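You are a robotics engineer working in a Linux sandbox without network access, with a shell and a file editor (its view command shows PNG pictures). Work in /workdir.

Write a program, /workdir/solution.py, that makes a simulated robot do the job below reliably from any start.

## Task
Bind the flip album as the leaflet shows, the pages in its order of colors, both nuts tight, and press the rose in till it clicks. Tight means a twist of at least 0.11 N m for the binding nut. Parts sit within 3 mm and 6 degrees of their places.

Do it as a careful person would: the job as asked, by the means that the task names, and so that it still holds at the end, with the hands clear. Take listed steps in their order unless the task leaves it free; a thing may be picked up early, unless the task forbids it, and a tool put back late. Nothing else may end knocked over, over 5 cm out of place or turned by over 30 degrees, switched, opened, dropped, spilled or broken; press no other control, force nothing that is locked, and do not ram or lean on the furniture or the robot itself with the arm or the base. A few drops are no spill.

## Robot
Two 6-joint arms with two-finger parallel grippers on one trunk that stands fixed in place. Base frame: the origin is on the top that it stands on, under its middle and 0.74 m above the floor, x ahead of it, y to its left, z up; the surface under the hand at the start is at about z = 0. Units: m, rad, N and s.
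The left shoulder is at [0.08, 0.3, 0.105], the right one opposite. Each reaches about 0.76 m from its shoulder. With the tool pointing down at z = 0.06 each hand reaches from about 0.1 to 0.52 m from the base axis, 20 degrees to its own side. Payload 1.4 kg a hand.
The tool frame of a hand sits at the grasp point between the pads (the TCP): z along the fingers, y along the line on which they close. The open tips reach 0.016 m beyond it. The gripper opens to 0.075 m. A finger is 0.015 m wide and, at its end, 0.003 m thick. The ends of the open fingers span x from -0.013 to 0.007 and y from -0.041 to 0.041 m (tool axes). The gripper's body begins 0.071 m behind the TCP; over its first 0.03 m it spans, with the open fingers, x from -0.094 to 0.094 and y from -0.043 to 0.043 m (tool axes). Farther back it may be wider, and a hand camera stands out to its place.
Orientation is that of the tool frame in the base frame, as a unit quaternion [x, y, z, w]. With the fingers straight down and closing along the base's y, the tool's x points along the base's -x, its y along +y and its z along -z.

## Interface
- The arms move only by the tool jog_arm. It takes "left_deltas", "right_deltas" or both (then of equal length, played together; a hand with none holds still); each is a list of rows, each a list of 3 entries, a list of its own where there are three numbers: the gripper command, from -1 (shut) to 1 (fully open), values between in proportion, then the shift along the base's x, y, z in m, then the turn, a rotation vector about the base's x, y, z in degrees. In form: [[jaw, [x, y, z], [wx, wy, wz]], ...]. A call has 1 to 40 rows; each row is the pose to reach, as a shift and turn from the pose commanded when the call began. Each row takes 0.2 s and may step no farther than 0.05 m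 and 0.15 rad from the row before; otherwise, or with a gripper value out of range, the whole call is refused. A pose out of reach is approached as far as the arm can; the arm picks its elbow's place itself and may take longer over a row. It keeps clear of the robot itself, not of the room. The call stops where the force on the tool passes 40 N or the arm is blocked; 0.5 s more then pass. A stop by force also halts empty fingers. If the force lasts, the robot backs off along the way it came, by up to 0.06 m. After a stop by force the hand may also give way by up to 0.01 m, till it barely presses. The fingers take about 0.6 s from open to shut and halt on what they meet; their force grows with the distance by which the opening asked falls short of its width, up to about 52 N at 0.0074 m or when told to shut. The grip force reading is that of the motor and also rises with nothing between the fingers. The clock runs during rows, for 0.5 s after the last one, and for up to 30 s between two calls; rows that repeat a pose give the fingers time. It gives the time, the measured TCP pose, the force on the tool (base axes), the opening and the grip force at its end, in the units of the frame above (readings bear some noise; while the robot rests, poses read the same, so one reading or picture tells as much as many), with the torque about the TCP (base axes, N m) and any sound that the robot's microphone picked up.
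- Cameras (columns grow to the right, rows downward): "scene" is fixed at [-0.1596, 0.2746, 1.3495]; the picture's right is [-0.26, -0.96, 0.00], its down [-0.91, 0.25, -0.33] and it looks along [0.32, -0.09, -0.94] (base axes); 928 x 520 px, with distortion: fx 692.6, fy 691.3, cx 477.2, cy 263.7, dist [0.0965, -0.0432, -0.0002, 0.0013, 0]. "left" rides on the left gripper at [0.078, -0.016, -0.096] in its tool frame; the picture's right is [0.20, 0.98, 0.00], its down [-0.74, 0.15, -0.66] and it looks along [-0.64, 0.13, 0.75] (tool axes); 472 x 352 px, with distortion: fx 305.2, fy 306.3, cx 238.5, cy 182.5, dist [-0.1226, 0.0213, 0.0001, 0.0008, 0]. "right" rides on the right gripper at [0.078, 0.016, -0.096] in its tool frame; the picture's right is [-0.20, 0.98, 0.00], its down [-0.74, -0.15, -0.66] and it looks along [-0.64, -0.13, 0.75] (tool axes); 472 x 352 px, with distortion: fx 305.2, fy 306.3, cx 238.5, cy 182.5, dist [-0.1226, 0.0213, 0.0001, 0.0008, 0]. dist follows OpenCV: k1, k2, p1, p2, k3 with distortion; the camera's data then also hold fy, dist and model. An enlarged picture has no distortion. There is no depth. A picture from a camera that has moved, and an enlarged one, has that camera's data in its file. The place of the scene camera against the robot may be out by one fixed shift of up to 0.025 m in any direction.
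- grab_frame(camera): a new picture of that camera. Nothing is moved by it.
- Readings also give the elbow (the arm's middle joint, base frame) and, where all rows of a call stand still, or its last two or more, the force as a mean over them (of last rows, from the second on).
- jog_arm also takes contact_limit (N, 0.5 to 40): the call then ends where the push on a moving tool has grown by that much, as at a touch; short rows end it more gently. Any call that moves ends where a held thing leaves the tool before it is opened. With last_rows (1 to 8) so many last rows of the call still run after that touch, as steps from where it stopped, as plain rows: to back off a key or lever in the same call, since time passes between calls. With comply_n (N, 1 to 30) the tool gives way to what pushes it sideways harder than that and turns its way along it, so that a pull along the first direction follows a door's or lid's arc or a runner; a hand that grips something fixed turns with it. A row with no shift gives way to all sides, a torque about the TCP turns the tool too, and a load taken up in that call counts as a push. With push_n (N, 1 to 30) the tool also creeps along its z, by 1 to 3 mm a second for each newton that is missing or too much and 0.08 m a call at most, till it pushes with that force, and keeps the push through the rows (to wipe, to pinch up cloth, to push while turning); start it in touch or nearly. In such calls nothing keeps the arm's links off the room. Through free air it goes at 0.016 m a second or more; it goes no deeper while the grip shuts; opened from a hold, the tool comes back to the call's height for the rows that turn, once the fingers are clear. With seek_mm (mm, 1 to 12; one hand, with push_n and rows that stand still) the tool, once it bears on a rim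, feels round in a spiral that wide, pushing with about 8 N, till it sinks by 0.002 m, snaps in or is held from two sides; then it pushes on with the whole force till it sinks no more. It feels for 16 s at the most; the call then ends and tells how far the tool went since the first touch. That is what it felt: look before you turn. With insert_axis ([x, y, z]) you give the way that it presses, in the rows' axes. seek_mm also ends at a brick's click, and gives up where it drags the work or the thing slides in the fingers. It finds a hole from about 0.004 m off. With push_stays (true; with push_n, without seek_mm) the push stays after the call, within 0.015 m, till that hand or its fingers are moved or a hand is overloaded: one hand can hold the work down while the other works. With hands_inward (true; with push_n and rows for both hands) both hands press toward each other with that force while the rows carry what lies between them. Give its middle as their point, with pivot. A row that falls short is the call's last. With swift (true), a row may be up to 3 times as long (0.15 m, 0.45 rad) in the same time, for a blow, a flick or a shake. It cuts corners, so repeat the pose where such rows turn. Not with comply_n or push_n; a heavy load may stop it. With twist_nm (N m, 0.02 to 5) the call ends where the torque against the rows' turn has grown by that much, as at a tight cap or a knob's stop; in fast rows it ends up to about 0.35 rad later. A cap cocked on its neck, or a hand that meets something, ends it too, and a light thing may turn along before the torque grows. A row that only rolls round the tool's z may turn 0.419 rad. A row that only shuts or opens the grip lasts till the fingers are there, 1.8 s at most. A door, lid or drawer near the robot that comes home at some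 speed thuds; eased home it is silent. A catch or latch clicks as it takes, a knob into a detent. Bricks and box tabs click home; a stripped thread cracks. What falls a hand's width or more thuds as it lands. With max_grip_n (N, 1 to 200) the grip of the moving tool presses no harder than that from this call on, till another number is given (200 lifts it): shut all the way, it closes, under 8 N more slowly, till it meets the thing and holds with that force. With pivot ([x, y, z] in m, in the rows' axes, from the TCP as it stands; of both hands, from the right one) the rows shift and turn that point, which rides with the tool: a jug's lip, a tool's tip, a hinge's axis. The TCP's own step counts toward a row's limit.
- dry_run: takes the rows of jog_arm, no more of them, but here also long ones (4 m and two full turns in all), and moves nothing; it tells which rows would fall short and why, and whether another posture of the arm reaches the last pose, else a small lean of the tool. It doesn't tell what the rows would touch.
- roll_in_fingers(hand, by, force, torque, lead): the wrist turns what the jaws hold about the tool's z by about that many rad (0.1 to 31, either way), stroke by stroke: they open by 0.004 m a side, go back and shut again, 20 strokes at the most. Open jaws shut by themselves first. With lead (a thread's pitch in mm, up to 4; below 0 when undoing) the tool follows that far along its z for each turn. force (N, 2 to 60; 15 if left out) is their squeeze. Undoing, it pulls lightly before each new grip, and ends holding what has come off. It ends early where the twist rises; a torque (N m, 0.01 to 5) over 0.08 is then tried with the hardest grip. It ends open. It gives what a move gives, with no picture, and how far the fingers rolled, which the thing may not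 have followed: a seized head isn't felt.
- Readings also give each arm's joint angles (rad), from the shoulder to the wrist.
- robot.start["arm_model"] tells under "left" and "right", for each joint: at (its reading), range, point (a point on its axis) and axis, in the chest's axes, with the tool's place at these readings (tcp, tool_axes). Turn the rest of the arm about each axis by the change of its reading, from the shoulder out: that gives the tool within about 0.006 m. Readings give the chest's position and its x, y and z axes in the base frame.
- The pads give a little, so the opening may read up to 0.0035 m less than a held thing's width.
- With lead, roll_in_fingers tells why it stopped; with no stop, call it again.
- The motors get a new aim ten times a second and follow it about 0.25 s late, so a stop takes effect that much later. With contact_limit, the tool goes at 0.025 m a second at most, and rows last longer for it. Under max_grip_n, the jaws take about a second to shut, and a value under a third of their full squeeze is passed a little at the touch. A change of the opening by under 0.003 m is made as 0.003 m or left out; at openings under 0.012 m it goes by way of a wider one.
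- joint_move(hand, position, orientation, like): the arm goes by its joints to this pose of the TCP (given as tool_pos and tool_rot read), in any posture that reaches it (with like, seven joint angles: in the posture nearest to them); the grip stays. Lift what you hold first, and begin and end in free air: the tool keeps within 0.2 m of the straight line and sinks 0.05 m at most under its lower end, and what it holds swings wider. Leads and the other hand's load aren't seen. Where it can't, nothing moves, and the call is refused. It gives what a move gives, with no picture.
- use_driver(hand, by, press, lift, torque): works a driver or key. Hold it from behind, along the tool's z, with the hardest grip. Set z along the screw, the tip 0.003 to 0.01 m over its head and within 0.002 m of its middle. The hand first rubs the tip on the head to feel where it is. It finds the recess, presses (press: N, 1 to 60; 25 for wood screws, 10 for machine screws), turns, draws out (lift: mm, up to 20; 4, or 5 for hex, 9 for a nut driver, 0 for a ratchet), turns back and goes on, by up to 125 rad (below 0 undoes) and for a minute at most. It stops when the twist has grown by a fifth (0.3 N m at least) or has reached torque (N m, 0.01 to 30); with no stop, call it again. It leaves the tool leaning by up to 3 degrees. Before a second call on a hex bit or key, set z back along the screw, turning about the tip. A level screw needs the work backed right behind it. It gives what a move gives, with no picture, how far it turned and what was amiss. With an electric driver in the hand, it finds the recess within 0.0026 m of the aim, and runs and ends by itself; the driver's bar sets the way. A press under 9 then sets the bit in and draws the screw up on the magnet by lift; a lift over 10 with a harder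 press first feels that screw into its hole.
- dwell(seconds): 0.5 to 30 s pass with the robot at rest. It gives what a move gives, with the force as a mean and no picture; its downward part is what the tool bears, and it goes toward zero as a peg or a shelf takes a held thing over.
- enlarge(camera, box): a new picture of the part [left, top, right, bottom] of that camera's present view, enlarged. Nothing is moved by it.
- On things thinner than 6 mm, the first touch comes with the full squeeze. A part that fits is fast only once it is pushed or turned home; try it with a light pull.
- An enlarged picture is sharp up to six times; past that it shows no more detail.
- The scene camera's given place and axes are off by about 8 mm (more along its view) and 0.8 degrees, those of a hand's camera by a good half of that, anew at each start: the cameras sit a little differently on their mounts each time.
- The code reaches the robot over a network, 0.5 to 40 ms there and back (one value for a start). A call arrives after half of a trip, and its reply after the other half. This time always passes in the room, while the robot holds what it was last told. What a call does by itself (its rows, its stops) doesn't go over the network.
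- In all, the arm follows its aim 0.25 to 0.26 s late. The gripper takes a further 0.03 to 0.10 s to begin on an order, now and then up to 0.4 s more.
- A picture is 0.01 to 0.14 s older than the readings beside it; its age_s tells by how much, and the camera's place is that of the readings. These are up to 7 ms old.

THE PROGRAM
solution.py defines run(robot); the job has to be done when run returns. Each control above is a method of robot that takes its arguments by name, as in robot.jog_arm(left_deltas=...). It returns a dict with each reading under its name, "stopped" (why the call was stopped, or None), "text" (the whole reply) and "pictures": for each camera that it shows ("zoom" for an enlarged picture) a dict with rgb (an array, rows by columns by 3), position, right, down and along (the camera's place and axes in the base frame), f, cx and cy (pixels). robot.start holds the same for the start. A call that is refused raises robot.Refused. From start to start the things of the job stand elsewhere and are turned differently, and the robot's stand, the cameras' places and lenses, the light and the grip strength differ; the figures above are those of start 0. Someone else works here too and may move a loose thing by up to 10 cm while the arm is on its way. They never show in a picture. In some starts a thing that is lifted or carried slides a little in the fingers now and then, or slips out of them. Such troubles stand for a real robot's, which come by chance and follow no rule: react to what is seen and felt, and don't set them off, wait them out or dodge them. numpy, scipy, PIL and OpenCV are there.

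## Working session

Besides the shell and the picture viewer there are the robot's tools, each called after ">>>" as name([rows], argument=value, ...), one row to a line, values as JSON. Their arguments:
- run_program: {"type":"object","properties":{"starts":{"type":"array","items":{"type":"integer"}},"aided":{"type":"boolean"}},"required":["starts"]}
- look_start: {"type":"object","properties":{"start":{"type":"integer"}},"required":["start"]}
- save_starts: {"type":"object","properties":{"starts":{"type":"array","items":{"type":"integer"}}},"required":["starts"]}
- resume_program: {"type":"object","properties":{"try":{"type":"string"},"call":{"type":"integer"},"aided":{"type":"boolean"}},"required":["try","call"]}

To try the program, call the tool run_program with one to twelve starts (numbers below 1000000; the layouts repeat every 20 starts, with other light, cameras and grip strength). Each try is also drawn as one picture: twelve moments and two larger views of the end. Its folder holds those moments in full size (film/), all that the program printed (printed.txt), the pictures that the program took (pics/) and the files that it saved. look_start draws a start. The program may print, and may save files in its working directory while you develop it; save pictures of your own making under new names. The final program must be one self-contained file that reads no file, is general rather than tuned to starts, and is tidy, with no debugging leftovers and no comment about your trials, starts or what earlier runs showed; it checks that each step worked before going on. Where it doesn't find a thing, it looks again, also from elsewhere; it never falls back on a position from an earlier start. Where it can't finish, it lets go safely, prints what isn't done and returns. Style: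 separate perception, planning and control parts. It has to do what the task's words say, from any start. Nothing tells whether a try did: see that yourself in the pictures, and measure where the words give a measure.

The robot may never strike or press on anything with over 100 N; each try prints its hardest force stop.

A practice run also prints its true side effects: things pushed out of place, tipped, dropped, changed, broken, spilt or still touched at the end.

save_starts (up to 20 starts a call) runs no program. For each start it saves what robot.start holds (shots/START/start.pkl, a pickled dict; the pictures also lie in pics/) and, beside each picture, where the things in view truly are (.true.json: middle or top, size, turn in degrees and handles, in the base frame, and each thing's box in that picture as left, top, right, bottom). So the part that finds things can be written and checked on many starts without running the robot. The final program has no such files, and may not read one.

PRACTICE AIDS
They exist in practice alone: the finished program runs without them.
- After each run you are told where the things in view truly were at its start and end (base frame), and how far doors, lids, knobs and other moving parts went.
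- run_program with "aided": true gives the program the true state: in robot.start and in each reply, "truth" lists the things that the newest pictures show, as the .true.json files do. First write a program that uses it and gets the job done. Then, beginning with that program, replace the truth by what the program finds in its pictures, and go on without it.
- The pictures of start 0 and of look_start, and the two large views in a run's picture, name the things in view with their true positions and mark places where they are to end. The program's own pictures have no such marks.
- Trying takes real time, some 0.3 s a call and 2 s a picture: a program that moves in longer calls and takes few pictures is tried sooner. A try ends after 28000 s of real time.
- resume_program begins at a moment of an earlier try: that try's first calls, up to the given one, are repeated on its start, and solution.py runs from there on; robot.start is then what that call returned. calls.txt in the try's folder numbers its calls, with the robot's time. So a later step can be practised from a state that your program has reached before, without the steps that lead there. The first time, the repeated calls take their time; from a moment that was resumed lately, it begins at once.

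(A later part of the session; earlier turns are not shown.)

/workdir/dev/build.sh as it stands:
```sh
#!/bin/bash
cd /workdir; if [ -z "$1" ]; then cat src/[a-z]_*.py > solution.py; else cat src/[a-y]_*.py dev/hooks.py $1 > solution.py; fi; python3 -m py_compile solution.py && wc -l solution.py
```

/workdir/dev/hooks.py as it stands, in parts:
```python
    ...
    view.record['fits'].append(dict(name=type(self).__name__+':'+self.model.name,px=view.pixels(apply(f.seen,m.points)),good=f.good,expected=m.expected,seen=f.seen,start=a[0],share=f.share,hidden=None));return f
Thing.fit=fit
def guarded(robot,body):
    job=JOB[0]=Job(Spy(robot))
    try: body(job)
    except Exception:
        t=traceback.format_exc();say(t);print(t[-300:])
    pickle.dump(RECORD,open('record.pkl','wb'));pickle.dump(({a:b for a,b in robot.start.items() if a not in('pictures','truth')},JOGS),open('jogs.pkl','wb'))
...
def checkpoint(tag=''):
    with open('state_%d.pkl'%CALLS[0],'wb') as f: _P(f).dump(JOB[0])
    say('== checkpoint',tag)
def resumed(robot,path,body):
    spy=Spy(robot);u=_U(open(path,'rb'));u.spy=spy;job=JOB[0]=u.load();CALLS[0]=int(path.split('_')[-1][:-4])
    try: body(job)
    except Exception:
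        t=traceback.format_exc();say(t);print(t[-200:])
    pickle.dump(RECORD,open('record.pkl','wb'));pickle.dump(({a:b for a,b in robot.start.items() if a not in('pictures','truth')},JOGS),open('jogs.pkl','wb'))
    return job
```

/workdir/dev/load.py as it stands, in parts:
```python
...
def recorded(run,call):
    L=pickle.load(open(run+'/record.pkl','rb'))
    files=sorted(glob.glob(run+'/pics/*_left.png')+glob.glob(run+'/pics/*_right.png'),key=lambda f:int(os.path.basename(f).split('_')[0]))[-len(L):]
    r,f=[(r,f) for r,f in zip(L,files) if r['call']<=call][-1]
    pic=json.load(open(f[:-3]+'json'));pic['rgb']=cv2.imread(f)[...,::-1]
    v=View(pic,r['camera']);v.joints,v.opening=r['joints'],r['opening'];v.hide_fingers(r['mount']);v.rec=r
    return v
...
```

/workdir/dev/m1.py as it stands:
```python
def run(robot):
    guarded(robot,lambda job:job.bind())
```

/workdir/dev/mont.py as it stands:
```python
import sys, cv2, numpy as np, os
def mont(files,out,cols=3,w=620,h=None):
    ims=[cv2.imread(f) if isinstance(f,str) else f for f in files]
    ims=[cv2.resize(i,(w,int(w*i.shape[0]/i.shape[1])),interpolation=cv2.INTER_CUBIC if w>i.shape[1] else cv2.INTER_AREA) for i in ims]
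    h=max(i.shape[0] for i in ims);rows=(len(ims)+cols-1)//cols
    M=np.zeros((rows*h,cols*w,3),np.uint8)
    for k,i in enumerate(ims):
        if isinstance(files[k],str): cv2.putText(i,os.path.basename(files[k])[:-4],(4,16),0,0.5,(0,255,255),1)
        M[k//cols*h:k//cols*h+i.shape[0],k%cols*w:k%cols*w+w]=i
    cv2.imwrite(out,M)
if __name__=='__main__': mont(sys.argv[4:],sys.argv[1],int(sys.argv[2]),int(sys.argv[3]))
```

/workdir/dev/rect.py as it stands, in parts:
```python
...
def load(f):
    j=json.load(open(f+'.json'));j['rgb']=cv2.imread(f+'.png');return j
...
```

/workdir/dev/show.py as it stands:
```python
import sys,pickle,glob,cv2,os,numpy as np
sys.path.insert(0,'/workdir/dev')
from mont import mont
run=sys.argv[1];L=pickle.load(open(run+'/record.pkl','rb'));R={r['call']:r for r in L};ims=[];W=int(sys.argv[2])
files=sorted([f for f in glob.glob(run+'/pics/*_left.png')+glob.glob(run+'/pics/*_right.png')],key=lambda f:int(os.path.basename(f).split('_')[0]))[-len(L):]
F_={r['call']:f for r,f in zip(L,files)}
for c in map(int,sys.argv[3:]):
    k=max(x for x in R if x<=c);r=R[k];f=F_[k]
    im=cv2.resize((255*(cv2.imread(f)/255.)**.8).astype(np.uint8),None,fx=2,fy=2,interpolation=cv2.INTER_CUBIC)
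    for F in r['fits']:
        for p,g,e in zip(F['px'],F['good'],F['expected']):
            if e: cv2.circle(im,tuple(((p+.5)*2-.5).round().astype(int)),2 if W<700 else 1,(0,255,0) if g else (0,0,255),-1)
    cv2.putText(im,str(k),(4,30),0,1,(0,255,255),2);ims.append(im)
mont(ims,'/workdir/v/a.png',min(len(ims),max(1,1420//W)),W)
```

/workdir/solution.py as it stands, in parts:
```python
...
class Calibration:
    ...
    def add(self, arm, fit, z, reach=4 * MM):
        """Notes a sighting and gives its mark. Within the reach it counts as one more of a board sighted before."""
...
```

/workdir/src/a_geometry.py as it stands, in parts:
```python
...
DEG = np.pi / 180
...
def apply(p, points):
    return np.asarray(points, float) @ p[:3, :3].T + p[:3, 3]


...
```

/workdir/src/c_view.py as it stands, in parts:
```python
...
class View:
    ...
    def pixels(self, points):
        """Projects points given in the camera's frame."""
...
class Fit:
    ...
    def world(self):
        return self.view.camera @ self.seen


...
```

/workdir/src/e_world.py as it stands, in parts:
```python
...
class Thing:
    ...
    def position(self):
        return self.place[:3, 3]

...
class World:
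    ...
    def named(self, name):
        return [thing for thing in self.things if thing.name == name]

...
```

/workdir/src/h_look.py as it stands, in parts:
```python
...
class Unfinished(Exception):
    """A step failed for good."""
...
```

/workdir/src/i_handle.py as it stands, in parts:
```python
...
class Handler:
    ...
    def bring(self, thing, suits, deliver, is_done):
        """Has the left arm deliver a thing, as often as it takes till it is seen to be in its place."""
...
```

>>> run_program(starts=[3,12], aided=true)

```text
start 3: the program ran to its end; ended at 59 s after 66 calls; force stops 0; side effects: none; picture: runs/023_start3/film.png
truly, at the start (base frame, m): back cover middle [0.179, 0.131, 0.032], turned 152.0 degrees; spacer strip middle [0.431, 0.252, 0.017], turned 0.0 degrees; album page middle [0.335, -0.023, 0.019], turned -90.0 degrees; spacer strip middle [0.431, 0.209, 0.017], turned 0.0 degrees; album page middle [0.251, 0.347, 0.019], turned -90.0 degrees; spacer strip middle [0.431, 0.166, 0.017], turned 0.0 degrees; album page middle [0.421, -0.023, 0.019], turned -90.0 degrees; spacer strip middle [0.431, 0.123, 0.017], turned 0.0 degrees; album page middle [0.423, 0.347, 0.019], turned -90.0 degrees; spacer strip middle [0.431, 0.08, 0.017], turned 0.0 degrees; album page middle [0.249, -0.023, 0.017], turned -90.0 degrees; front cover middle [0.337, 0.351, 0.017], turned -90.0 degrees; binding nut middle [0.271, -0.162, 0.015], turned -56.0 degrees; binding nut middle [0.189, -0.178, 0.015], turned 178.0 degrees; paper rose middle [0.332, 0.437, 0.016], turned 60.0 degrees; page rest middle [0.337, 0.351, 0.011], turned -90.0 degrees
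truly, at the end (base frame, m): back cover middle [0.179, 0.131, 0.032], turned 152.0 degrees; spacer strip middle [0.431, 0.252, 0.017], turned 0.0 degrees; album page middle [0.335, -0.023, 0.019], turned -90.0 degrees; spacer strip middle [0.431, 0.209, 0.017], turned 0.0 degrees; album page middle [0.251, 0.347, 0.019], turned -90.0 degrees; spacer strip middle [0.431, 0.166, 0.017], turned 0.0 degrees; album page middle [0.421, -0.023, 0.019], turned -90.0 degrees; spacer strip middle [0.431, 0.123, 0.017], turned 0.0 degrees; album page middle [0.423, 0.347, 0.019], turned -90.0 degrees; spacer strip middle [0.431, 0.08, 0.017], turned 0.0 degrees; album page middle [0.249, -0.023, 0.017], turned -90.0 degrees; front cover middle [0.337, 0.351, 0.017], turned -90.0 degrees; binding nut middle [0.271, -0.162, 0.015], turned -56.0 degrees; binding nut middle [0.189, -0.178, 0.015], turned 178.0 degrees; paper rose middle [0.332, 0.437, 0.016], turned 60.0 degrees; page rest middle [0.337, 0.351, 0.011], turned -90.0 degrees
, reach)
  File "solution.py", line 888, in <lambda>
    fits = [fit_edges(view, lambda at, reach: part.match(view, at, reach), seen, (6, 4, 3, 2), information=TURNED_PRIOR, model=part)
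                                              ^^^^^^^^^^
AttributeError: 'Turned' object has no attribute 'match'

start 12: the program ran to its end; ended at 60 s after 66 calls; force stops 0; side effects: none; picture: runs/023_start12/film.png
truly, at the start (base frame, m): back cover middle [0.278, 0.164, 0.033], turned -72.0 degrees; spacer strip middle [0.443, 0.248, 0.017], turned -1.0 degrees; album page middle [0.342, -0.025, 0.019], turned -91.0 degrees; spacer strip middle [0.442, 0.205, 0.017], turned -1.0 degrees; album page middle [0.264, 0.347, 0.019], turned -91.0 degrees; spacer strip middle [0.441, 0.162, 0.017], turned -1.0 degrees; album page middle [0.428, -0.027, 0.019], turned -91.0 degrees; spacer strip middle [0.44, 0.119, 0.017], turned -1.0 degrees; album page middle [0.436, 0.343, 0.019], turned -91.0 degrees; spacer strip middle [0.439, 0.076, 0.017], turned -1.0 degrees; album page middle [0.256, -0.023, 0.017], turned -91.0 degrees; front cover middle [0.35, 0.349, 0.017], turned -91.0 degrees; binding nut middle [0.313, -0.169, 0.015], turned -33.0 degrees; binding nut middle [0.207, -0.183, 0.015], turned -75.0 degrees; paper rose middle [0.336, 0.432, 0.016], turned -133.0 degrees; page rest middle [0.35, 0.349, 0.011], turned -91.0 degrees
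truly, at the end (base frame, m): back cover middle [0.278, 0.164, 0.033], turned -72.0 degrees; spacer strip middle [0.443, 0.248, 0.017], turned -1.0 degrees; album page middle [0.342, -0.025, 0.019], turned -91.0 degrees; spacer strip middle [0.442, 0.205, 0.017], turned -1.0 degrees; album page middle [0.264, 0.347, 0.019], turned -91.0 degrees; spacer strip middle [0.441, 0.162, 0.017], turned -1.0 degrees; album page middle [0.428, -0.027, 0.019], turned -91.0 degrees; spacer strip middle [0.44, 0.119, 0.017], turned -1.0 degrees; album page middle [0.436, 0.343, 0.019], turned -91.0 degrees; spacer strip middle [0.439, 0.076, 0.017], turned -1.0 degrees; album page middle [0.256, -0.023, 0.017], turned -91.0 degrees; front cover middle [0.35, 0.349, 0.017], turned -91.0 degrees; binding nut middle [0.313, -0.169, 0.015], turned -33.0 degrees; binding nut middle [0.207, -0.183, 0.015], turned -75.0 degrees; paper rose middle [0.336, 0.432, 0.016], turned -133.0 degrees; page rest middle [0.35, 0.349, 0.011], turned -91.0 degrees
, reach)
  File "solution.py", line 888, in <lambda>
    fits = [fit_edges(view, lambda at, reach: part.match(view, at, reach), seen, (6, 4, 3, 2), information=TURNED_PRIOR, model=part)
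                                              ^^^^^^^^^^
AttributeError: 'Turned' object has no attribute 'match'
```

```bash
cd /workdir && sed -i 's/lambda at, reach: part.match(view, at, reach), seen, (6, 4, 3, 2), information=TURNED_PRIOR, model=part)/lambda at, reach: match_outline(view, part.pieces, at, reach), seen, (6, 4, 3, 2),\n                      information=TURNED_PRIOR, model=part)/' src/d_turned.py && cat > dev/lint.py <<'E'
import ast,builtins,sys,re,collections
src=open('/workdir/solution.py').read();tree=ast.parse(src)
defined=set(dir(builtins))
for n in ast.walk(tree):
    if isinstance(n,(ast.FunctionDef,ast.ClassDef)): defined.add(n.name)
    elif isinstance(n,ast.Name) and isinstance(n.ctx,ast.Store): defined.add(n.id)
    elif isinstance(n,ast.arg): defined.add(n.arg)
    elif isinstance(n,ast.alias): defined.add((n.asname or n.name).split('.')[0])
    elif isinstance(n,ast.ExceptHandler) and n.name: defined.add(n.name)
used=collections.Counter()
for n in ast.walk(tree):
    if isinstance(n,ast.Name) and isinstance(n.ctx,ast.Load):
        used[n.id]+=1
        if n.id not in defined: print('undefined',n.id,n.lineno)
    if isinstance(n,ast.Attribute) and isinstance(n.ctx,ast.Load): used[n.attr]+=1
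attrs={n.attr for n in ast.walk(tree) if isinstance(n,ast.Attribute) and isinstance(n.ctx,ast.Store)}|defined
import numpy as np,cv2
known=set(dir(np))|set(dir(cv2))|set(dir(np.ndarray))|set(dir(list))|set(dir(dict))|set(dir(str))|set(dir(set))|set(dir(np.linalg))
print('unknown attrs',sorted({n.attr for n in ast.walk(tree) if isinstance(n,ast.Attribute) and n.attr not in attrs|known}))
top=[n.name for n in ast.walk(tree) if isinstance(n,(ast.FunctionDef,ast.ClassDef))]+[t.id for n in tree.body if isinstance(n,ast.Assign) for t in n.targets if isinstance(t,ast.Name)]
print('unused',[n for n in top if not used[n] and not n.startswith('__')])
E
dev/build.sh dev/m1.py; python3 dev/lint.py
```

```text
2117 solution.py
unknown attrs ['ModuleType', 'Pickler', 'Unpickler', 'WeakSet', 'as_matrix', 'as_rotvec', 'dry_run', 'enlarge', 'flush', 'format_exc', 'from_matrix', 'from_quat', 'grab_frame', 'islice', 'jog_arm', 'lru_cache', 'modules', 'product', 'write']
unused ['resumed', 'run', 'persistent_id', 'persistent_load', 'ROSE_HOLE', 'PICS']
```

>>> run_program(starts=[3,12], aided=true)

```text
start 3: the program ran to its end; ended at 151 s after 162 calls; force stops 0; side effects: none; picture: runs/024_start3/film.png
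truly, at the start (base frame, m): back cover middle [0.179, 0.131, 0.032], turned 152.0 degrees; spacer strip middle [0.431, 0.252, 0.017], turned 0.0 degrees; album page middle [0.335, -0.023, 0.019], turned -90.0 degrees; spacer strip middle [0.431, 0.209, 0.017], turned 0.0 degrees; album page middle [0.251, 0.347, 0.019], turned -90.0 degrees; spacer strip middle [0.431, 0.166, 0.017], turned 0.0 degrees; album page middle [0.421, -0.023, 0.019], turned -90.0 degrees; spacer strip middle [0.431, 0.123, 0.017], turned 0.0 degrees; album page middle [0.423, 0.347, 0.019], turned -90.0 degrees; spacer strip middle [0.431, 0.08, 0.017], turned 0.0 degrees; album page middle [0.249, -0.023, 0.017], turned -90.0 degrees; front cover middle [0.337, 0.351, 0.017], turned -90.0 degrees; binding nut middle [0.271, -0.162, 0.015], turned -56.0 degrees; binding nut middle [0.189, -0.178, 0.015], turned 178.0 degrees; paper rose middle [0.332, 0.437, 0.016], turned 60.0 degrees; page rest middle [0.337, 0.351, 0.011], turned -90.0 degrees
truly, at the end (base frame, m): back cover middle [0.179, 0.131, 0.032], turned 152.0 degrees; spacer strip middle [0.431, 0.252, 0.017], turned 0.0 degrees; album page middle [0.335, -0.023, 0.019], turned -90.0 degrees; spacer strip middle [0.431, 0.209, 0.017], turned 0.0 degrees; album page middle [0.251, 0.347, 0.019], turned -90.0 degrees; spacer strip middle [0.431, 0.166, 0.017], turned 0.0 degrees; album page middle [0.421, -0.023, 0.019], turned -90.0 degrees; spacer strip middle [0.431, 0.123, 0.017], turned 0.0 degrees; album page middle [0.423, 0.347, 0.019], turned -90.0 degrees; spacer strip middle [0.431, 0.08, 0.017], turned 0.0 degrees; album page middle [0.249, -0.023, 0.017], turned -90.0 degrees; front cover middle [0.337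, 0.351, 0.017], turned -90.0 degrees; binding nut middle [0.271, -0.162, 0.015], turned -56.0 degrees; binding nut middle [0.189, -0.178, 0.015], turned 178.0 degrees; paper rose middle [0.332, 0.437, 0.016], turned 60.0 degrees; rose holder middle [0.297, 0.481, 0.013], turned -90.0 degrees
  ~~~~~~~~~~~~^^^^^^^^^^^^^^^^^^^^^^^^^^^^^^^^^^^^^^^^^^^^^^^^^^^^^^^^^
  File "solution.py", line 1810, in attempt
    grip = self.pick(arm, thing, suits)
  File "solution.py", line 1740, in pick
    raise Unfinished(f"could not pick up the {thing.name}")
sol.Unfinished: could not pick up the rose

start 12: the program ran to its end; ended at 826 s after 718 calls; force stops 0; side effects: none; picture: runs/024_start12/film.png
truly, at the start (base frame, m): back cover middle [0.278, 0.164, 0.033], turned -72.0 degrees; spacer strip middle [0.443, 0.248, 0.017], turned -1.0 degrees; album page middle [0.342, -0.025, 0.019], turned -91.0 degrees; spacer strip middle [0.442, 0.205, 0.017], turned -1.0 degrees; album page middle [0.264, 0.347, 0.019], turned -91.0 degrees; spacer strip middle [0.441, 0.162, 0.017], turned -1.0 degrees; album page middle [0.428, -0.027, 0.019], turned -91.0 degrees; spacer strip middle [0.44, 0.119, 0.017], turned -1.0 degrees; album page middle [0.436, 0.343, 0.019], turned -91.0 degrees; spacer strip middle [0.439, 0.076, 0.017], turned -1.0 degrees; album page middle [0.256, -0.023, 0.017], turned -91.0 degrees; front cover middle [0.35, 0.349, 0.017], turned -91.0 degrees; binding nut middle [0.313, -0.169, 0.015], turned -33.0 degrees; binding nut middle [0.207, -0.183, 0.015], turned -75.0 degrees; paper rose middle [0.336, 0.432, 0.016], turned -133.0 degrees; page rest middle [0.35, 0.349, 0.011], turned -91.0 degrees
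truly, at the end (base frame, m): back cover middle [0.277, 0.167, 0.033], turned -123.0 degrees; spacer strip middle [0.294, 0.156, 0.012], turned -124.0 degrees; album page middle [0.275, 0.163, 0.017], turned -123.0 degrees; spacer strip middle [0.294, 0.156, 0.019], turned -123.0 degrees; album page middle [0.275, 0.163, 0.024], turned -123.0 degrees; spacer strip middle [0.294, 0.156, 0.026], turned -123.0 degrees; album page middle [0.275, 0.163, 0.031], turned -123.0 degrees; spacer strip middle [0.294, 0.156, 0.033], turned -123.0 degrees; album page middle [0.275, 0.163, 0.038], turned -123.0 degrees; spacer strip middle [0.294, 0.156, 0.04], turned -123.0 degrees; album page middle [0.275, 0.163, 0.043], turned -123.0 degrees; front cover middle [0.277, 0.166, 0.047], turned -123.0 degrees; binding nut middle [0.313, -0.169, 0.015], turned -33.0 degrees; binding nut middle [0.207, -0.183, 0.015], turned -75.0 degrees; paper rose middle [0.371, 0.486, 0.016], turned 56.0 degrees; spacer rest middle [0.441, 0.171, 0.011], turned -91.0 degrees
```

```bash
cd /workdir && cut -c1-150 runs/024_start3/log.txt | head -60; echo; grep -v '^ ' runs/024_start12/log.txt | cut -c1-140 | head -150; ls runs/024_start3/pics | tail -8; tail -3 runs/024_start3/calls.txt | cut -c1-200
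```

```text
c71 close nut 0.9885 55 0.8333 [0.2761 -0.1574 0.0181] 1.071 4.938
c76 close nut 0.9552 53 0.793 [0.1929 -0.1753 0.0197] 1.004 6.596
c82 close rose 0.4145 21 0.2267 [0.3333 0.408 0.0036] 22.5 -7.404
c83 close rose 0.35 18 0.4052 [0.3361 0.3508 -0.0014] 28.62 -12.06
c87 close rose 0.8438 27 0.7475 [0.3322 0.4447 0.0125] 28.64 1.801
c88 close rose 0.3253 17 0.354 [0.3308 0.4062 0.0047] 27.46 -6.033
c92 close rose 0.9112 50 0.6888 [0.3298 0.4396 0.0188] 4.201 7.676
c92 == checkpoint surveyed
c99 close rose 0.9444 45 0.383 [0.3285 0.4409 0.0178] 0.4437 6.741
c100 close rose 0.9583 47 0.4025 [0.3285 0.441 0.0179] 1.622 6.85
c101 close rose 0.375 23 0.4608 [0.3248 0.4026 0.0192] 29.67 8.612
c105 close rose 0.9444 47 0.6931 [0.3289 0.4398 0.0173] 4.571 6.199
c109 close rose 0.9722 47 0.4377 [0.3283 0.4407 0.018] 0.8553 7.004
c113 close rose 0.125 4 0.293 [0.3471 0.4413 0.0139] 27.05 3.108
c114 close rose 0.55 21 0.425 [0.3231 0.4008 0.017] 27.72 6.196
c118 close rose 0.9389 48 0.7165 [0.3292 0.4397 0.0182] 3.48 7.079
c122 close rose 0.9028 44 0.1281 [0.3282 0.4407 0.018] 0.1124 6.982
c126 close rose 0.8717 47 0.6651 [0.3292 0.4391 0.0189] 1.345 7.855
c130 close rose 0.8833 44 0.1437 [0.3284 0.4411 0.0175] 1.056 6.437
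c131 close rose 0.3455 17 0.4831 [0.3253 0.4025 0.0187] 28.38 8.013
c135 close rose 0.9583 48 0.7027 [0.3294 0.4399 0.0173] 3.832 6.202
c139 close rose 0.0625 2 -0.002413 [0.3442 0.4357 0.0146] 27.43 3.776
c140 close rose 0.4167 19 0.5576 [0.3238 0.4017 0.0151] 6.318 3.901
c144 close rose 0.8917 46 0.7162 [0.3289 0.4393 0.0191] 4.818 7.913
c148 close rose 0.02174 3 -0.07256 [0.3471 0.4409 0.0172] 90.05 5.826
c149 close rose 0.3187 16 0.4647 [0.3247 0.4029 0.0156] 27.14 4.843
c153 close rose 0.9583 48 0.7326 [0.3294 0.44 0.0177] 4.679 6.596
c157 close rose 0.125 4 0.2654 [0.3475 0.4406 0.0147] 26.98 3.941
c158 close rose 0.5 15 0.5337 [0.3229 0.4023 0.0151] 31.39 4.53
c162 close rose 0.9389 48 0.7054 [0.3293 0.4396 0.0182] 3.817 7.126
c162 Traceback (most recent call last):
  File "solution.py", line 2084, in guarded
    try: body(job)
         ~~~~^^^^^
  File "solution.py", line 2117, in <lambda>
    guarded(robot,lambda job:job.bind())
                             ~~~~~~~~^^
  File "solution.py", line 2045, in bind
    self.stacker.clear_the_way()
    ~~~~~~~~~~~~~~~~~~~~~~~~~~^^
  File "solution.py", line 1894, in clear_the_way
    self.handler.rearrange(thing)
    ~~~~~~~~~~~~~~~~~~~~~~^^^^^^^
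  File "solution.py", line 1857, in rearrange
    if self.attempt(arm, thing, lambda grip: way(grip) is not None, deliver):
       ~~~~~~~~~~~~^^^^^^^^^^^^^^^^^^^^^^^^^^^^^^^^^^^^^^^^^^^^^^^^^^^^^^^^^
  File "solution.py", line 1810, in attempt
    grip = self.pick(arm, thing, suits)
  File "solution.py", line 1740, in pick
    raise Unfinished(f"could not pick up the {thing.name}")
sol.Unfinished: could not pick up the rose


c71 close nut 0.8989 50 0.8273 [0.1892 -0.182 0.0176] 0.9476 4.432
c75 close nut 0.9778 54 0.8003 [0.2948 -0.1717 0.0182] 0.4221 5.055
c81 close rose 0.9474 49 0.7687 [0.3245 0.4317 0.0151] 2.136 3.981
c81 == checkpoint surveyed
c88 close rose 0.8013 40 0.6847 [0.3233 0.4303 0.0156] 3.525 4.494
c92 close rose 0.8404 47 0.6245 [0.322 0.4324 0.0146] 6.927 3.392
c96 grip rose 2.094 0.0226 9.9 (0.5 3.1 0.8 | 0.0 0.1 -0.2)
c98 held 0.5343 22 (0.3 0.2 -0.3 | -0.4 2.9 0.0)
c98 held 0.5343 22 (0.3 0.2 -0.3 | -0.6 3.4 0.0)
c99 rearrange rose left [0.36 0.48 0.011] 1.207e-06 1.207e-06
c103 held 0.9383 35 (-0.2 0.2 1.0 | -0.8 -3.6 0.0)
c114 close rose 0.7812 25 0.8335 [0.3604 0.4865 0.0141] 27.24 3.292
c118 close rose 0.8684 43 0.6754 [0.3572 0.4842 0.017] 0.9218 6.008
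c118 == checkpoint spacer
c121 sight back 0.9706 206 (0.6 -0.0 0.3 | -0.1 -0.0 -0.4) 6.172 0.1125
c128 grip back 3 0.0554 9.6 (-1.4 -1.1 -2.8 | -0.3 -0.2 0.0)
c129 held 0.8493 175 (-0.2 -0.0 0.2 | -0.3 0.1 -0.1)
c133 held 0.9539 184 (-0.1 0.0 0.1 | -0.1 0.1 0.0)
c144 sight back 0.9323 240 (0.1 -1.2 -0.2 | -0.1 -0.1 0.1) 5.828 0.0928
c147 sight spacer 1 123 (0.9 0.6 0.1 | -0.1 -0.4 -0.1) 14.91 0.1418
c152 grip spacer 3 0.0152 16.6 (-0.0 0.3 -3.0 | 0.2 0.0 -0.2)
c153 held 1 78 (0.5 0.2 0.6 | -0.2 0.0 -0.2)
c157 held 0.9088 67 (-0.3 -0.2 0.7 | 1.0 0.8 0.0)
c157 posts 0.9653 90 (1.6 0.6 0.1 | -0.0 0.0 -0.3)
c163    hover [-0.3 1.3 7.7 -0.3 1.7 8.2]
c165 held 0.7322 61 (-0.3 0.0 0.0 | 0.1 -0.4 0.0)
c165    in [0.1 -0.3 -9.4 0.1 -0 -8.8]
c166    down [-0.3 0.7 7 -0.3 1.1 7.6]
c171 sight back 0.9696 182 (-0.9 -0.1 -0.2 | 0.1 0.0 0.3) 5.865 0.1073
c171 layer spacer 0.8397 127 [-0.1 0.4 1.1 -0.1 0.6 0.6] 0.8202
c171 == checkpoint pink
c174 sight pink 1 305 (1.5 -0.1 -0.4 | 0.4 -0.2 -0.2) 15.08 0.4604
c179 grip pink 3 0.0558 9.7 (-0.6 2.0 -1.7 | 0.1 -0.2 -0.2)
c180 held 0.9377 265 (-0.7 0.0 -0.2 | 0.4 -0.3 -0.0)
c184 held 0.8544 253 (0.0 0.0 -0.1 | -0.1 0.1 0.0)
c184 posts 0.9167 11 (0.8 0.4 0.0 | -0.0 0.0 -0.0)
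c190    hover [0.3 -0.5 2.9 0.3 -0.6 3.4]
c192 held 0.8093 245 (0.0 0.0 0.1 | 0.3 -0.0 -0.0)
c192    in [1 -0.5 -5.7 1 -0.6 -5.1]
c193    down [1.1 1 0.5 1.1 0.9 1]
c198 sight back 0.9306 358 (-0.4 0.9 0.4 | 0.6 -0.1 0.2) 6.453 0.5952
c198 layer pink 0.9551 340 [-0.1265 0.2944 0.6125 -0.1265 0.2828 0.6748] 0.5316
c198 == checkpoint spacer
c201 sight spacer 1 123 (1.5 1.8 -1.5 | -0.1 -0.2 0.2) 14.61 0.1181
c205 grip spacer 3 0.0156 12.7 (-1.8 -0.6 -1.8 | 0.4 0.1 -0.2)
c206 held 0.9829 78 (0.2 0.2 0.7 | -0.5 0.1 -0.2)
c210 held 0.8569 67 (-0.1 -0.2 0.2 | -0.6 0.2 0.1)
c210 posts 0.8757 142 (1.3 0.2 0.1 | 0.1 0.0 -0.1)
c212    hover [0.4 -0.4 4.1 0.4 -0.2 3.9]
c214 held 0.691 57 (-0.4 -0.2 0.7 | -0.2 0.2 -0.1)
c214 held 0.4124 23 (-0.7 -1.9 1.5 | 1.2 0.9 -2.5)
c214    in [-0.1 -1.1 -4.7 -0.1 -1 -5.3]
c215    down [-0.1 -1 6.5 -0.1 -1.1 5.7]
c220 sight back 0.9714 288 (-0.8 -5.3 0.1 | -1.2 -0.0 0.2) 6.186 1.119
c220 layer spacer 0.8812 128 [-0.2108 0.128 0.1155 -0.2119 0.5635 0.2337] 0.2404
c220 == checkpoint yellow
c224 sight yellow 1 310 (0.6 0.1 0.3 | 0.3 -0.1 -0.2) 14.84 0.7691
c230 grip yellow 3 0.0558 10.4 (-2.2 -0.1 -0.2 | 0.0 -0.2 0.2)
c231 held 0.8103 251 (0.3 0.1 0.3 | 1.2 0.0 -0.2)
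c235 held 0.9014 258 (0.0 -0.0 -0.0 | -0.4 0.0 0.0)
c235 posts 0.5 12 (1.1 0.6 0.0 | -0.0 0.0 -0.1)
c241    hover [1.6 -0.5 3.6 1.6 -0.8 3.7]
c243 held 0.8794 255 (0.1 0.0 0.0 | 0.3 -0.4 -0.0)
c243    in [1.1 0 -7.5 1.1 -0.2 -7.4]
c244    down [0.3 0.8 5.3 0.3 0.8 5.2]
c249 sight back 0.9408 361 (-0.7 0.4 0.2 | 0.1 -0.1 0.1) 6.251 0.145
c249 layer yellow 0.9537 341 [-0.2 -0 1 -0.2 -0 0.6] 0.3352
c249 == checkpoint spacer
c252 sight spacer 1 111 (1.2 1.5 0.2 | 0.1 0.1 0.2) 15.41 0.6416
c258 grip spacer 3 0.0156 12.5 (0.4 0.5 1.9 | 0.3 0.4 -0.0)
c259 held 0.9841 77 (-0.5 0.2 0.4 | -0.4 0.3 -0.3)
c263 held 0.7928 59 (-0.2 -0.3 0.8 | 0.2 0.8 0.1)
c263 posts 0.7992 139 (0.9 -0.1 0.2 | 0.0 -0.0 -0.1)
c265    hover [0.2 -0.3 4 0.2 -0.1 4.3]
c267 held 0.4659 37 (-0.8 -0.2 1.6 | 0.3 0.5 0.2)
c267 held 0.2857 24 (-3.4 0.1 -2.4 | -0.6 10.5 1.4)
c267 SETBACK spacer 0.0156 [0.275 0.1531 0.0526]
c272 held 1 79 (0.1 0.2 -2.1 | -0.6 -1.2 -0.2)
c283 sight back 0.9187 357 (0.2 0.5 0.2 | 0.1 0.0 -0.1) 6.385 0.1003
c286 sight spacer 1 115 (0.4 2.4 0.3 | 0.0 0.1 0.5) 15.31 0.06298
c290 grip spacer 3 0.0156 12.3 (0.9 1.7 0.6 | 0.1 0.4 0.1)
c291 held 1 80 (-1.0 0.1 0.5 | -0.6 0.4 -0.5)
c295 held 0.8297 65 (0.2 -0.1 -0.2 | 0.1 0.2 -0.0)
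c295 posts 0.8279 138 (-0.2 0.0 0.2 | 0.1 -0.0 0.1)
c301    hover [-1.1 1.3 6.2 -1.1 1.4 6]
c303 held 0.4407 38 (-0.9 -0.5 2.6 | 0.1 0.4 0.3)
c303 held 0.4222 37 (-1.0 -0.5 2.7 | -0.1 0.5 0.3)
c303 SETBACK spacer 0.0156 [0.2751 0.1517 0.0515]
c308 held 1 80 (-0.2 0.1 0.2 | -0.1 -0.7 -0.0)
c318 sight back 0.9273 358 (0.6 1.1 -0.1 | 0.2 -0.0 -0.1) 6.035 0.2859
c321 sight spacer 1 119 (1.1 0.1 -0.1 | -0.3 0.1 0.3) 14.9 0.2729
c330 grip spacer 3 0.0156 12.7 (-0.6 0.2 -1.1 | 0.4 -0.8 0.0)
c331 held 1 79 (-0.5 0.3 0.8 | -0.0 -0.2 -0.4)
c335 held 0.8784 66 (-0.1 -0.2 0.3 | -0.1 0.5 0.0)
c335 posts 0.8433 140 (0.2 -0.2 0.2 | 0.1 -0.0 0.2)
c337    hover [-0.2 -0.2 4 -0.2 0.1 4.5]
c339 held 0.6415 51 (-0.6 -0.1 1.3 | -0.3 0.1 0.1)
c339 held 0.6554 52 (-0.6 -0.2 1.4 | -0.2 0.1 0.1)
c339    in [-0.5 -0 -6.1 -0.5 0.4 -5.7]
c340    down [-1.2 -0.8 10.9 -1.2 -0.3 11.1]
c345 sight back 0.9504 267 (-1.4 -0.1 -0.4 | -0.5 -0.1 0.1) 5.809 0.4555
c345 layer spacer 0.8491 127 [-0.3 -0.9 0.5 -0.3 -0.6 0.3] 0.1928
c345 == checkpoint green
c348 sight green 0.987 303 (3.2 1.7 2.3 | -0.1 -0.4 -0.1) 16.43 0.3521
c357 grip green 5 0.0316 9 (-1.5 2.5 -9.5 | -0.3 -0.3 -0.0)
c363 sight green 1 311 (-1.9 9.7 -1.1 | 0.0 0.4 -0.7) 13.9 0.4036
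c366 sight green 1 304 (-0.6 1.3 0.9 | 0.2 -0.0 0.2) 15.88 0.2485
c371 grip green 11 0.0554 15.5 (1.1 -1.6 -0.3 | 0.3 -0.0 0.2)
c372 held 0.8893 285 (0.2 0.0 0.4 | 0.7 0.1 -0.2)
c376 held 0.8407 278 (0.1 0.1 -0.2 | 0.3 0.0 0.0)
c376 posts 0.6154 12 (1.0 0.2 0.0 | 0.0 0.0 -0.0)
c380    hover [-0.1 0.1 4.3 -0.1 -0.3 4.7]
c382 held 0.8035 270 (-0.1 -0.0 0.2 | 0.1 0.1 -0.0)
c382    in [0.6 0.2 -6 0.6 -0.2 -5.8]
c383    down [1.8 -0.2 6.4 1.8 -0.6 6.5]
c388 sight back 0.9006 354 (0.4 -0.6 0.1 | 0.1 0.1 -0.1) 6.138 0.1015
c388 layer green 0.9512 340 [0.0408 0.0304 0.2214 0.0408 0.0594 0.2022] 0.7931
c388 == checkpoint spacer
c391 sight spacer 1 124 (2.4 2.0 -0.8 | -0.2 -0.2 0.2) 14.97 0.4991
c396 grip spacer 3 0.0156 16.6 (-2.2 0.2 2.3 | 0.2 -0.3 -0.1)
c397 held 1 77 (-1.1 0.2 0.7 | -0.4 0.1 -0.2)
c401 held 0.799 57 (0.0 -0.2 0.2 | -0.1 0.4 -0.1)
c401 posts 0.7802 126 (-0.4 -0.4 0.4 | 0.0 -0.0 0.0)
c407    hover [-0.1 -1.8 3.8 -0.1 -1.9 4]
c409 held 0.588 44 (-0.5 -0.1 1.2 | 0.5 0.6 0.2)
c409 held 0.5926 44 (-0.4 -0.1 1.2 | 0.6 0.6 0.2)
c409    in [-0.3 -0.7 -4.7 -0.3 -0.4 -5.4]
c410    down [-0.6 -1.1 11.7 -0.6 -0.8 11]
c415 sight back 0.9272 272 (-1.2 -5.0 -0.6 | -1.4 0.2 0.5) 5.727 1.441
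c415 layer spacer 0.8636 131 [-0.6 -0.1 1.8 -0.6 0.3 1.4] 0.9512
c415 == checkpoint blue
c418 sight blue 1 306 (-0.2 -0.1 0.0 | 0.0 0.2 0.2) 14.83 0.6185
c423 grip blue 3 0.0558 10 (1.4 -1.1 0.1 | 0.2 -0.1 -0.3)
c424 held 0.9112 272 (-0.1 0.1 0.1 | 1.1 -0.0 0.1)
c428 held 0.9128 265 (0.0 -0.0 -0.0 | -0.4 0.1 -0.1)
c428 posts 0.3516 12 (1.4 1.1 0.1 | -0.0 0.0 -0.1)
c428 SETBACK blue 0.0558 [0.218 0.1916 0.07]
c433 held 0.9566 274 (-0.0 0.0 0.0 | 0.2 -0.1 0.0)
c443 sight back 0.9064 259 (1.2 0.2 0.1 | -0.6 0.0 -0.2) 5.807 2.042
c446 sight back 0.9343 238 (0.1 -0.8 -0.4 | -0.0 -0.1 -0.0) 5.43 2.053
c453 grip back 3 0.0558 12.5 (0.4 0.8 -2.7 | -0.6 -0.2 -0.0)
c454 held 0.6906 167 (-0.5 0.3 0.2 | 1.7 -0.5 -0.1)
c454 held 0.7306 170 (-0.3 0.1 0.2 | 1.3 -0.8 -0.2)
c458 held 0.7101 170 (-0.2 0.2 -0.0 | 0.3 0.2 0.0)
c469 sight back 0.9639 276 (0.1 -1.3 -0.7 | -0.6 -0.2 0.4) 5.305 0.6139
c472 sight blue 1 306 (-0.9 0.6 -0.6 | 0.5 0.1 0.4) 14.43 0.4612
c478 grip blue 3 0.0558 10.5 (1.4 1.2 0.4 | -0.4 -0.1 0.0)
c479 held 0.9125 273 (1.4 0.1 0.2 | 0.9 0.1 -0.1)
c483 held 0.9434 271 (-0.0 -0.0 -0.0 | -0.3 0.1 0.0)
c483 posts 0.3357 12 (1.7 0.1 0.0 | 0.0 0.0 -0.0)
178_zoom.json
178_zoom.png
179_zoom.json
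179_zoom.png
182_left.json
182_left.png
183_zoom.json
183_zoom.png
160 150.1 s jog_arm
161 150.1 s grab_frame
162 150.5 s enlarge
```

```bash
cd /workdir && python3 - <<'E'
s=open('dev/show.py').read()
s=s.replace("glob.glob(run+'/pics/*_left.png')+glob.glob(run+'/pics/*_right.png')","glob.glob(run+'/pics/*_left.png')+glob.glob(run+'/pics/*_right.png')+glob.glob(run+'/pics/*_zoom.png')")
open('dev/show.py','w').write(s)
s=open('dev/load.py').read()
s=s.replace("glob.glob(run+'/pics/*_left.png')+glob.glob(run+'/pics/*_right.png')","glob.glob(run+'/pics/*_left.png')+glob.glob(run+'/pics/*_right.png')+glob.glob(run+'/pics/*_zoom.png')")
open('dev/load.py','w').write(s)
s=open('dev/hooks.py').read()
s=s.replace('''Thing.fit=fit
''','''Thing.fit=fit
_ft=fit_turned
def fit_turned(view,part,point):
    f=_ft(view,part,point);m=f.matches
    view.record['fits'].append(dict(name=part.name,px=view.pixels(apply(f.seen,m.points)),good=f.good,expected=m.expected,seen=f.seen,start=point,share=f.share,hidden=None));return f
''')
open('dev/hooks.py','w').write(s)
E
grep -v '^ ' runs/024_start12/log.txt | cut -c1-140 | tail -n +151 | grep -v held; ls runs/024_start12/*.pkl | tail -20; ls runs/024_start12/pics | wc -l; python3 -c "
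import pickle;print(len(pickle.load(open('runs/024_start12/record.pkl','rb'))))"; python3 dev/show.py runs/024_start3 470 98 99 101 112 113 122
```

```text
c483 SETBACK blue 0.0558 [0.2217 0.1908 0.0679]
c498 sight back 0.9644 275 (1.9 0.4 -0.3 | -0.3 -0.2 -0.3) 5.747 0.3505
c501 sight blue 1 308 (0.4 1.8 -0.3 | 0.6 -0.0 0.2) 14.73 0.6327
c505 grip blue 3 0.0554 15.4 (0.2 -0.2 -0.9 | -0.1 -0.2 0.0)
c510 posts 0.4706 12 (-0.1 -0.3 -0.0 | 0.0 0.0 0.0)
c516    hover [-0.6 -1.6 5.8 -0.6 -1.6 6.4]
c518    in [0.1 0.5 -7.5 0.1 0.4 -6.8]
c519    down [0.2 0.4 3.5 0.2 0.4 4.1]
c524 sight back 0.9083 358 (-1.3 0.6 -0.0 | 0.6 -0.0 0.2) 5.932 0.5956
c524 layer blue 0.9425 340 [0.0256 0.1527 0.3854 0.0255 0.1924 0.2499] 0.9298
c524 == checkpoint spacer
c527 sight spacer 1 123 (2.0 1.2 0.6 | -0.2 -0.5 0.3) 15.35 0.204
c531 grip spacer 3 0.0156 12.4 (-1.0 1.0 3.0 | 0.4 -0.0 -0.1)
c536 posts 0.792 118 (1.6 -0.2 0.2 | 0.0 -0.0 -0.1)
c542    hover [0 3.3 6.6 0 3.3 6.8]
c544    in [1.1 2.5 1.2 1 2.6 -0.1]
c544 MISSED spacer
c547 posts 0.7858 132 (-0.1 -0.5 0.4 | 0.0 -0.0 0.1)
c549    hover [0.5 -0.1 4 0.5 -0.2 4.5]
c551    in [-0.6 0.6 -8.5 -0.6 0.1 -7.6]
c552    down [-0.7 0.5 12.4 -0.7 -0 13.4]
c557 sight back 0.962 272 (-1.0 0.4 -1.2 | -0.1 -0.4 0.0) 5.3 0.3916
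c557 layer spacer 0.8831 131 [-0.3739 0.0628 -0.3706 -0.3749 -0.0389 0.043] 1.265
c557 == checkpoint purple
c560 sight purple 1 308 (1.0 -1.0 -0.4 | -0.3 -0.2 0.2) 14.9 0.1431
c565 grip purple 3 0.0558 9.4 (0.3 -1.5 0.5 | 0.1 0.1 -0.1)
c570 posts 0.3667 11 (0.1 0.0 -0.0 | -0.0 0.0 -0.0)
c570 SETBACK purple 0.0558 [0.2237 0.1911 0.0697]
c585 sight back 0.9413 269 (0.8 0.3 -0.4 | 0.0 -0.4 -0.0) 5.583 0.3539
c588 sight purple 1 313 (0.5 0.9 0.2 | 0.0 -0.0 0.1) 15.19 0.05481
c594 grip purple 3 0.0558 11.6 (-1.1 -1.3 1.0 | 0.3 0.0 -0.1)
c599 posts 0.3667 11 (-0.2 -0.4 -0.0 | 0.0 -0.0 0.0)
c599 SETBACK purple 0.0558 [0.222 0.1899 0.0681]
c614 sight back 0.9716 275 (0.9 0.3 -0.6 | 0.1 -0.4 -0.1) 5.424 0.4049
c617 sight purple 1 298 (-1.0 -0.9 -0.1 | 0.2 -0.1 0.0) 14.87 0.273
c622 grip purple 3 0.0558 11.8 (1.7 -1.3 0.6 | -0.1 -0.3 -0.0)
c627 posts 0.3211 12 (-0.1 -0.6 -0.0 | 0.0 -0.0 0.0)
c627 SETBACK purple 0.0558 [0.2248 0.1913 0.0688]
c643 sight back 0.9641 274 (0.9 -0.2 -0.5 | -0.0 -0.4 0.0) 5.484 0.3696
c646 sight purple 1 313 (2.3 0.7 0.0 | 0.3 -0.1 0.1) 15.03 0.2929
c651 grip purple 3 0.0558 12.1 (-0.8 1.4 0.2 | 0.2 -0.0 -0.2)
c656 posts 0.386 11 (-0.8 -0.4 -0.0 | 0.0 -0.0 0.0)
c656 SETBACK purple 0.0558 [0.2238 0.1902 0.0698]
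c672 sight back 0.9435 267 (0.2 -0.1 -0.3 | 0.1 -0.4 -0.0) 5.735 0.3705
c675 sight purple 1 301 (-0.6 -1.2 -0.3 | 0.1 0.0 -0.3) 14.66 0.1095
c679 grip purple 3 0.0558 11.9 (2.0 0.8 0.5 | -0.1 -0.2 -0.2)
c684 posts 0.5917 35 (-0.1 0.2 -0.0 | -0.0 -0.0 0.1)
c686    hover [0 -0.4 3.9 0 -0.8 4.3]
c688    in [0.9 -0.4 -8.1 0.9 -0.7 -7.9]
c689    down [0.8 -0 5 0.8 -0.3 5.2]
c694 sight back 0.9719 380 (-0.3 -0.4 -0.3 | 0.3 -0.1 -0.1) 5.714 0.289
c694 layer purple 0.9679 356 [0.0914 0.0772 -0.0108 0.0914 0.0515 -0.0171] 0.2168
c694 == checkpoint front
c697 sight front 1 203 (0.7 0.5 0.5 | 0.3 -0.3 -0.0) 14.66 0.3005
c701 grip front 3 0.0558 12 (-0.4 -0.2 1.3 | -0.1 -0.3 0.1)
c706 posts 0.8839 120 (1.8 0.3 -0.0 | -0.0 0.0 -0.1)
c710    hover [-0.1 -0.4 4.1 -0.1 -0.3 4.3]
c712    in [0.2 -0.7 -5.8 0.2 -0.6 -5.8]
c713    down [0.1 0.1 6.1 0.1 0.2 6.1]
c718 sight back 0.9279 252 (-1.4 -0.9 -0.9 | -0.4 -0.1 0.3) 5.092 0.429
c718 layer front 0.8438 215 [0.4 -0 -1.1 0.4 -0 -1] 0.4206
c718 == checkpoint stacked
runs/024_start12/jogs.pkl
runs/024_start12/record.pkl
runs/024_start12/state_118.pkl
runs/024_start12/state_171.pkl
runs/024_start12/state_198.pkl
runs/024_start12/state_220.pkl
runs/024_start12/state_249.pkl
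runs/024_start12/state_345.pkl
runs/024_start12/state_388.pkl
runs/024_start12/state_415.pkl
runs/024_start12/state_524.pkl
runs/024_start12/state_557.pkl
runs/024_start12/state_694.pkl
runs/024_start12/state_718.pkl
runs/024_start12/state_81.pkl
300
147
```

View /workdir/v/a.png

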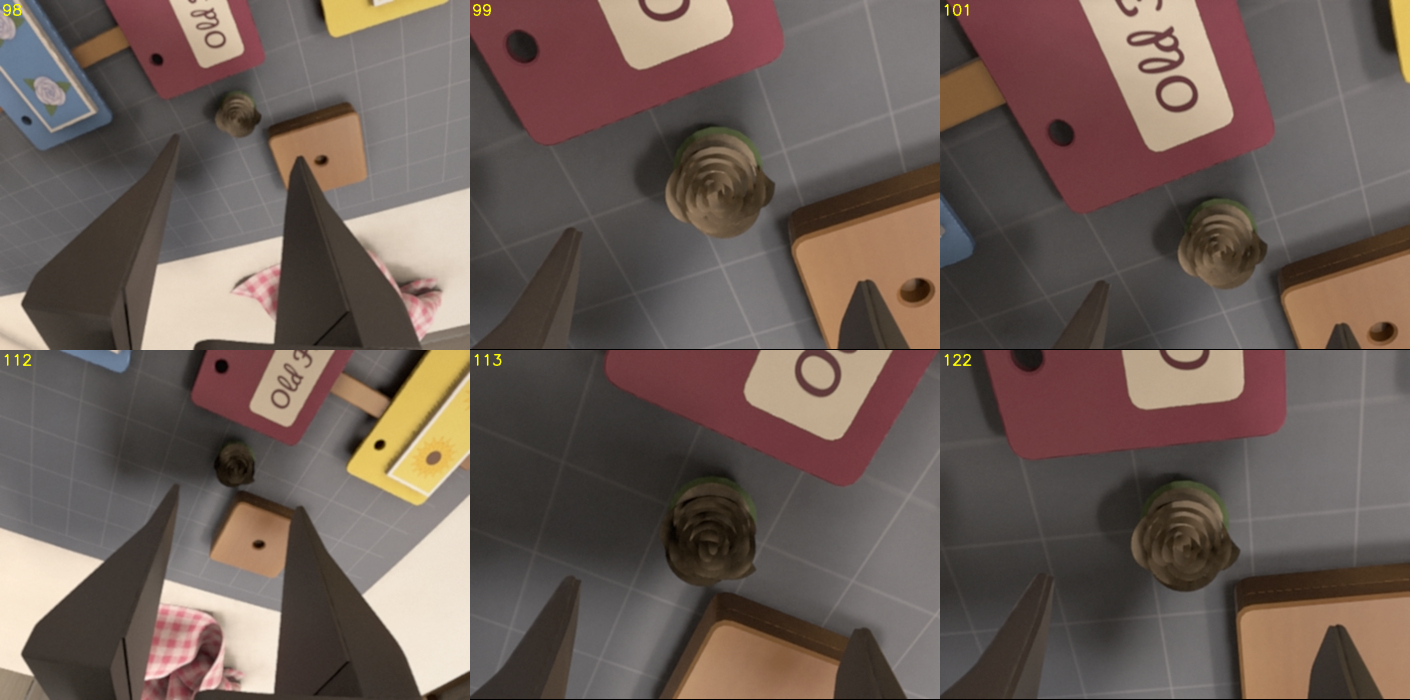

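```bash
cd /workdir && cat > dev/n1.py <<'E'
def body(job):
    KEEP[0]=False
    st=job.stacker;h=st.handler;arm=st.arm;album=st.album
    nut=max(job.lookout.world.named('nut'),key=lambda t:t.position[1])
    def suits(grip): return grip.pitch<4*DEG
    def deliver(grip):
        checkpoint('nut held')
        raise Unfinished('stop')
    h.bring(nut,suits,deliver,lambda:True)
def run(robot): resumed(robot,'/workdir/runs/024_start12/state_718.pkl',body)
E
dev/build.sh dev/n1.py; tail -2 runs/024_start12/calls.txt
```

```text
2129 solution.py
717 826.1 s jog_arm
718 826.1 s grab_frame
```

>>> resume_program(try="024_start12", call=718, aided=true)

```text
start 12: the program ran to its end; ended at 947 s after 166 calls; force stops 0; side effects: none; picture: runs/025_start12/film.png
truly, at the start (base frame, m): back cover middle [0.278, 0.164, 0.033], turned -72.0 degrees; spacer strip middle [0.443, 0.248, 0.017], turned -1.0 degrees; album page middle [0.342, -0.025, 0.019], turned -91.0 degrees; spacer strip middle [0.442, 0.205, 0.017], turned -1.0 degrees; album page middle [0.264, 0.347, 0.019], turned -91.0 degrees; spacer strip middle [0.441, 0.162, 0.017], turned -1.0 degrees; album page middle [0.428, -0.027, 0.019], turned -91.0 degrees; spacer strip middle [0.44, 0.119, 0.017], turned -1.0 degrees; album page middle [0.436, 0.343, 0.019], turned -91.0 degrees; spacer strip middle [0.439, 0.076, 0.017], turned -1.0 degrees; album page middle [0.256, -0.023, 0.017], turned -91.0 degrees; front cover middle [0.35, 0.349, 0.017], turned -91.0 degrees; binding nut middle [0.313, -0.169, 0.015], turned -33.0 degrees; binding nut middle [0.207, -0.183, 0.015], turned -75.0 degrees; paper rose middle [0.336, 0.432, 0.016], turned -133.0 degrees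; page rest middle [0.35, 0.349, 0.011], turned -91.0 degrees
truly, at the end (base frame, m): back cover middle [0.277, 0.167, 0.033], turned -123.0 degrees; album page middle [0.275, 0.163, 0.017], turned -123.0 degrees; album page middle [0.275, 0.163, 0.024], turned -123.0 degrees; album page middle [0.275, 0.163, 0.031], turned -123.0 degrees; album page middle [0.275, 0.163, 0.038], turned -123.0 degrees; spacer strip middle [0.294, 0.156, 0.04], turned -123.0 degrees; album page middle [0.275, 0.163, 0.043], turned -123.0 degrees; front cover middle [0.277, 0.166, 0.047], turned -123.0 degrees; binding nut middle [0.337, -0.109, 0.015], turned -104.0 degrees; binding nut middle [0.207, -0.183, 0.015], turned -75.0 degrees; paper rose middle [0.371, 0.486, 0.016], turned 56.0 degrees; page rest middle [0.342, -0.021, 0.011], turned -91.0 degrees; spacer rest middle [0.441, 0.171, 0.011], turned -91.0 degrees; project board middle [0.481, 0.161, 0.003], turned -91.0 degrees; leaflet middle [0.661, 0.157, 0.139], turned -91.0 degrees; page rest middle [0.35, 0.349, 0.011], turned -91.0 degrees
1810, in attempt
    grip = self.pick(arm, thing, suits)
  File "solution.py", line 1740, in pick
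    raise Unfinished(f"could not pick up the {thing.name}")
sol.Unfinished: could not pick up the nut
```

```bash
cd /workdir && cut -c1-150 runs/025_start12/log.txt | head -60
```

```text
c729 close nut 0.9778 52 0.7634 [0.294 -0.1717 0.0184] 0.6086 5.292
c737 grip nut 0 0.0215 11.8 (-1.1 -0.9 -0.4 | 0.0 -0.3 0.1)
c739 held 0.9722 40 (-0.1 -0.1 0.2 | -0.0 0.5 -0.0)
c741 rearrange nut right [0.14 -0.08 0.0131] 0 0
c741 SETBACK nut 0.0215 [0.2962 -0.1722 0.0354]
c747 held 0.9744 40 (-0.1 0.0 0.1 | -0.1 -0.2 -0.0)
c762 close nut 0.08602 8 -1 [0.2846 -0.1933 0.0105] 90.91 -0.7744
c766 close nut 0.9762 56 0.8019 [0.3188 -0.1098 0.0188] 0.4545 5.747
c771 close nut 0.9472 52 0.7698 [0.3184 -0.1103 0.0183] 0.6215 5.203
c776 grip nut 0 0.0211 9.6 (0.3 0.0 -0.1 | -0.0 -0.1 0.1)
c778 held 1 41 (-0.4 -0.1 0.1 | 0.0 0.3 -0.0)
c780 rearrange nut right [0.14 -0.08 0.0131] 0 0
c780 SETBACK nut 0.0211 [0.319 -0.1101 0.0313]
c786 held 0.9487 39 (0.1 0.0 -0.1 | 0.1 0.0 -0.0)
c798 close nut 0.9229 50 0.8072 [0.3181 -0.1139 0.0193] 0.5288 6.188
c802 close nut 1 54 0.7774 [0.321 -0.1112 0.0185] 0.7709 5.397
c806 !! jog_arm None {'left hand out of reach, approached as far as the arm can': 'row 1 (row 1: joint 4 at its end (1 is at the shoulder); short by 0
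c809 grip nut 2.618 0 0.1 (8.0 23.8 -16.1 | -3.3 1.7 -0.0)
c811 !! jog_arm None {'left hand out of reach, approached as far as the arm can': 'row 2 (row 2: joint 4 at its end (1 is at the shoulder); short by 0
c884 Traceback (most recent call last):
  File "solution.py", line 2115, in resumed
    try: body(job)
         ~~~~^^^^^
  File "solution.py", line 2128, in body
    h.bring(nut,suits,deliver,lambda:True)
    ~~~~~~~^^^^^^^^^^^^^^^^^^^^^^^^^^^^^^^
  File "solution.py", line 1867, in bring
    if not self.attempt(self.left, thing, suits, deliver):
           ~~~~~~~~~~~~^^^^^^^^^^^^^^^^^^^^^^^^^^^^^^^^^^
  File "solution.py", line 1810, in attempt
    grip = self.pick(arm, thing, suits)
  File "solution.py", line 1740, in pick
    raise Unfinished(f"could not pick up the {thing.name}")
sol.Unfinished: could not pick up the nut
```

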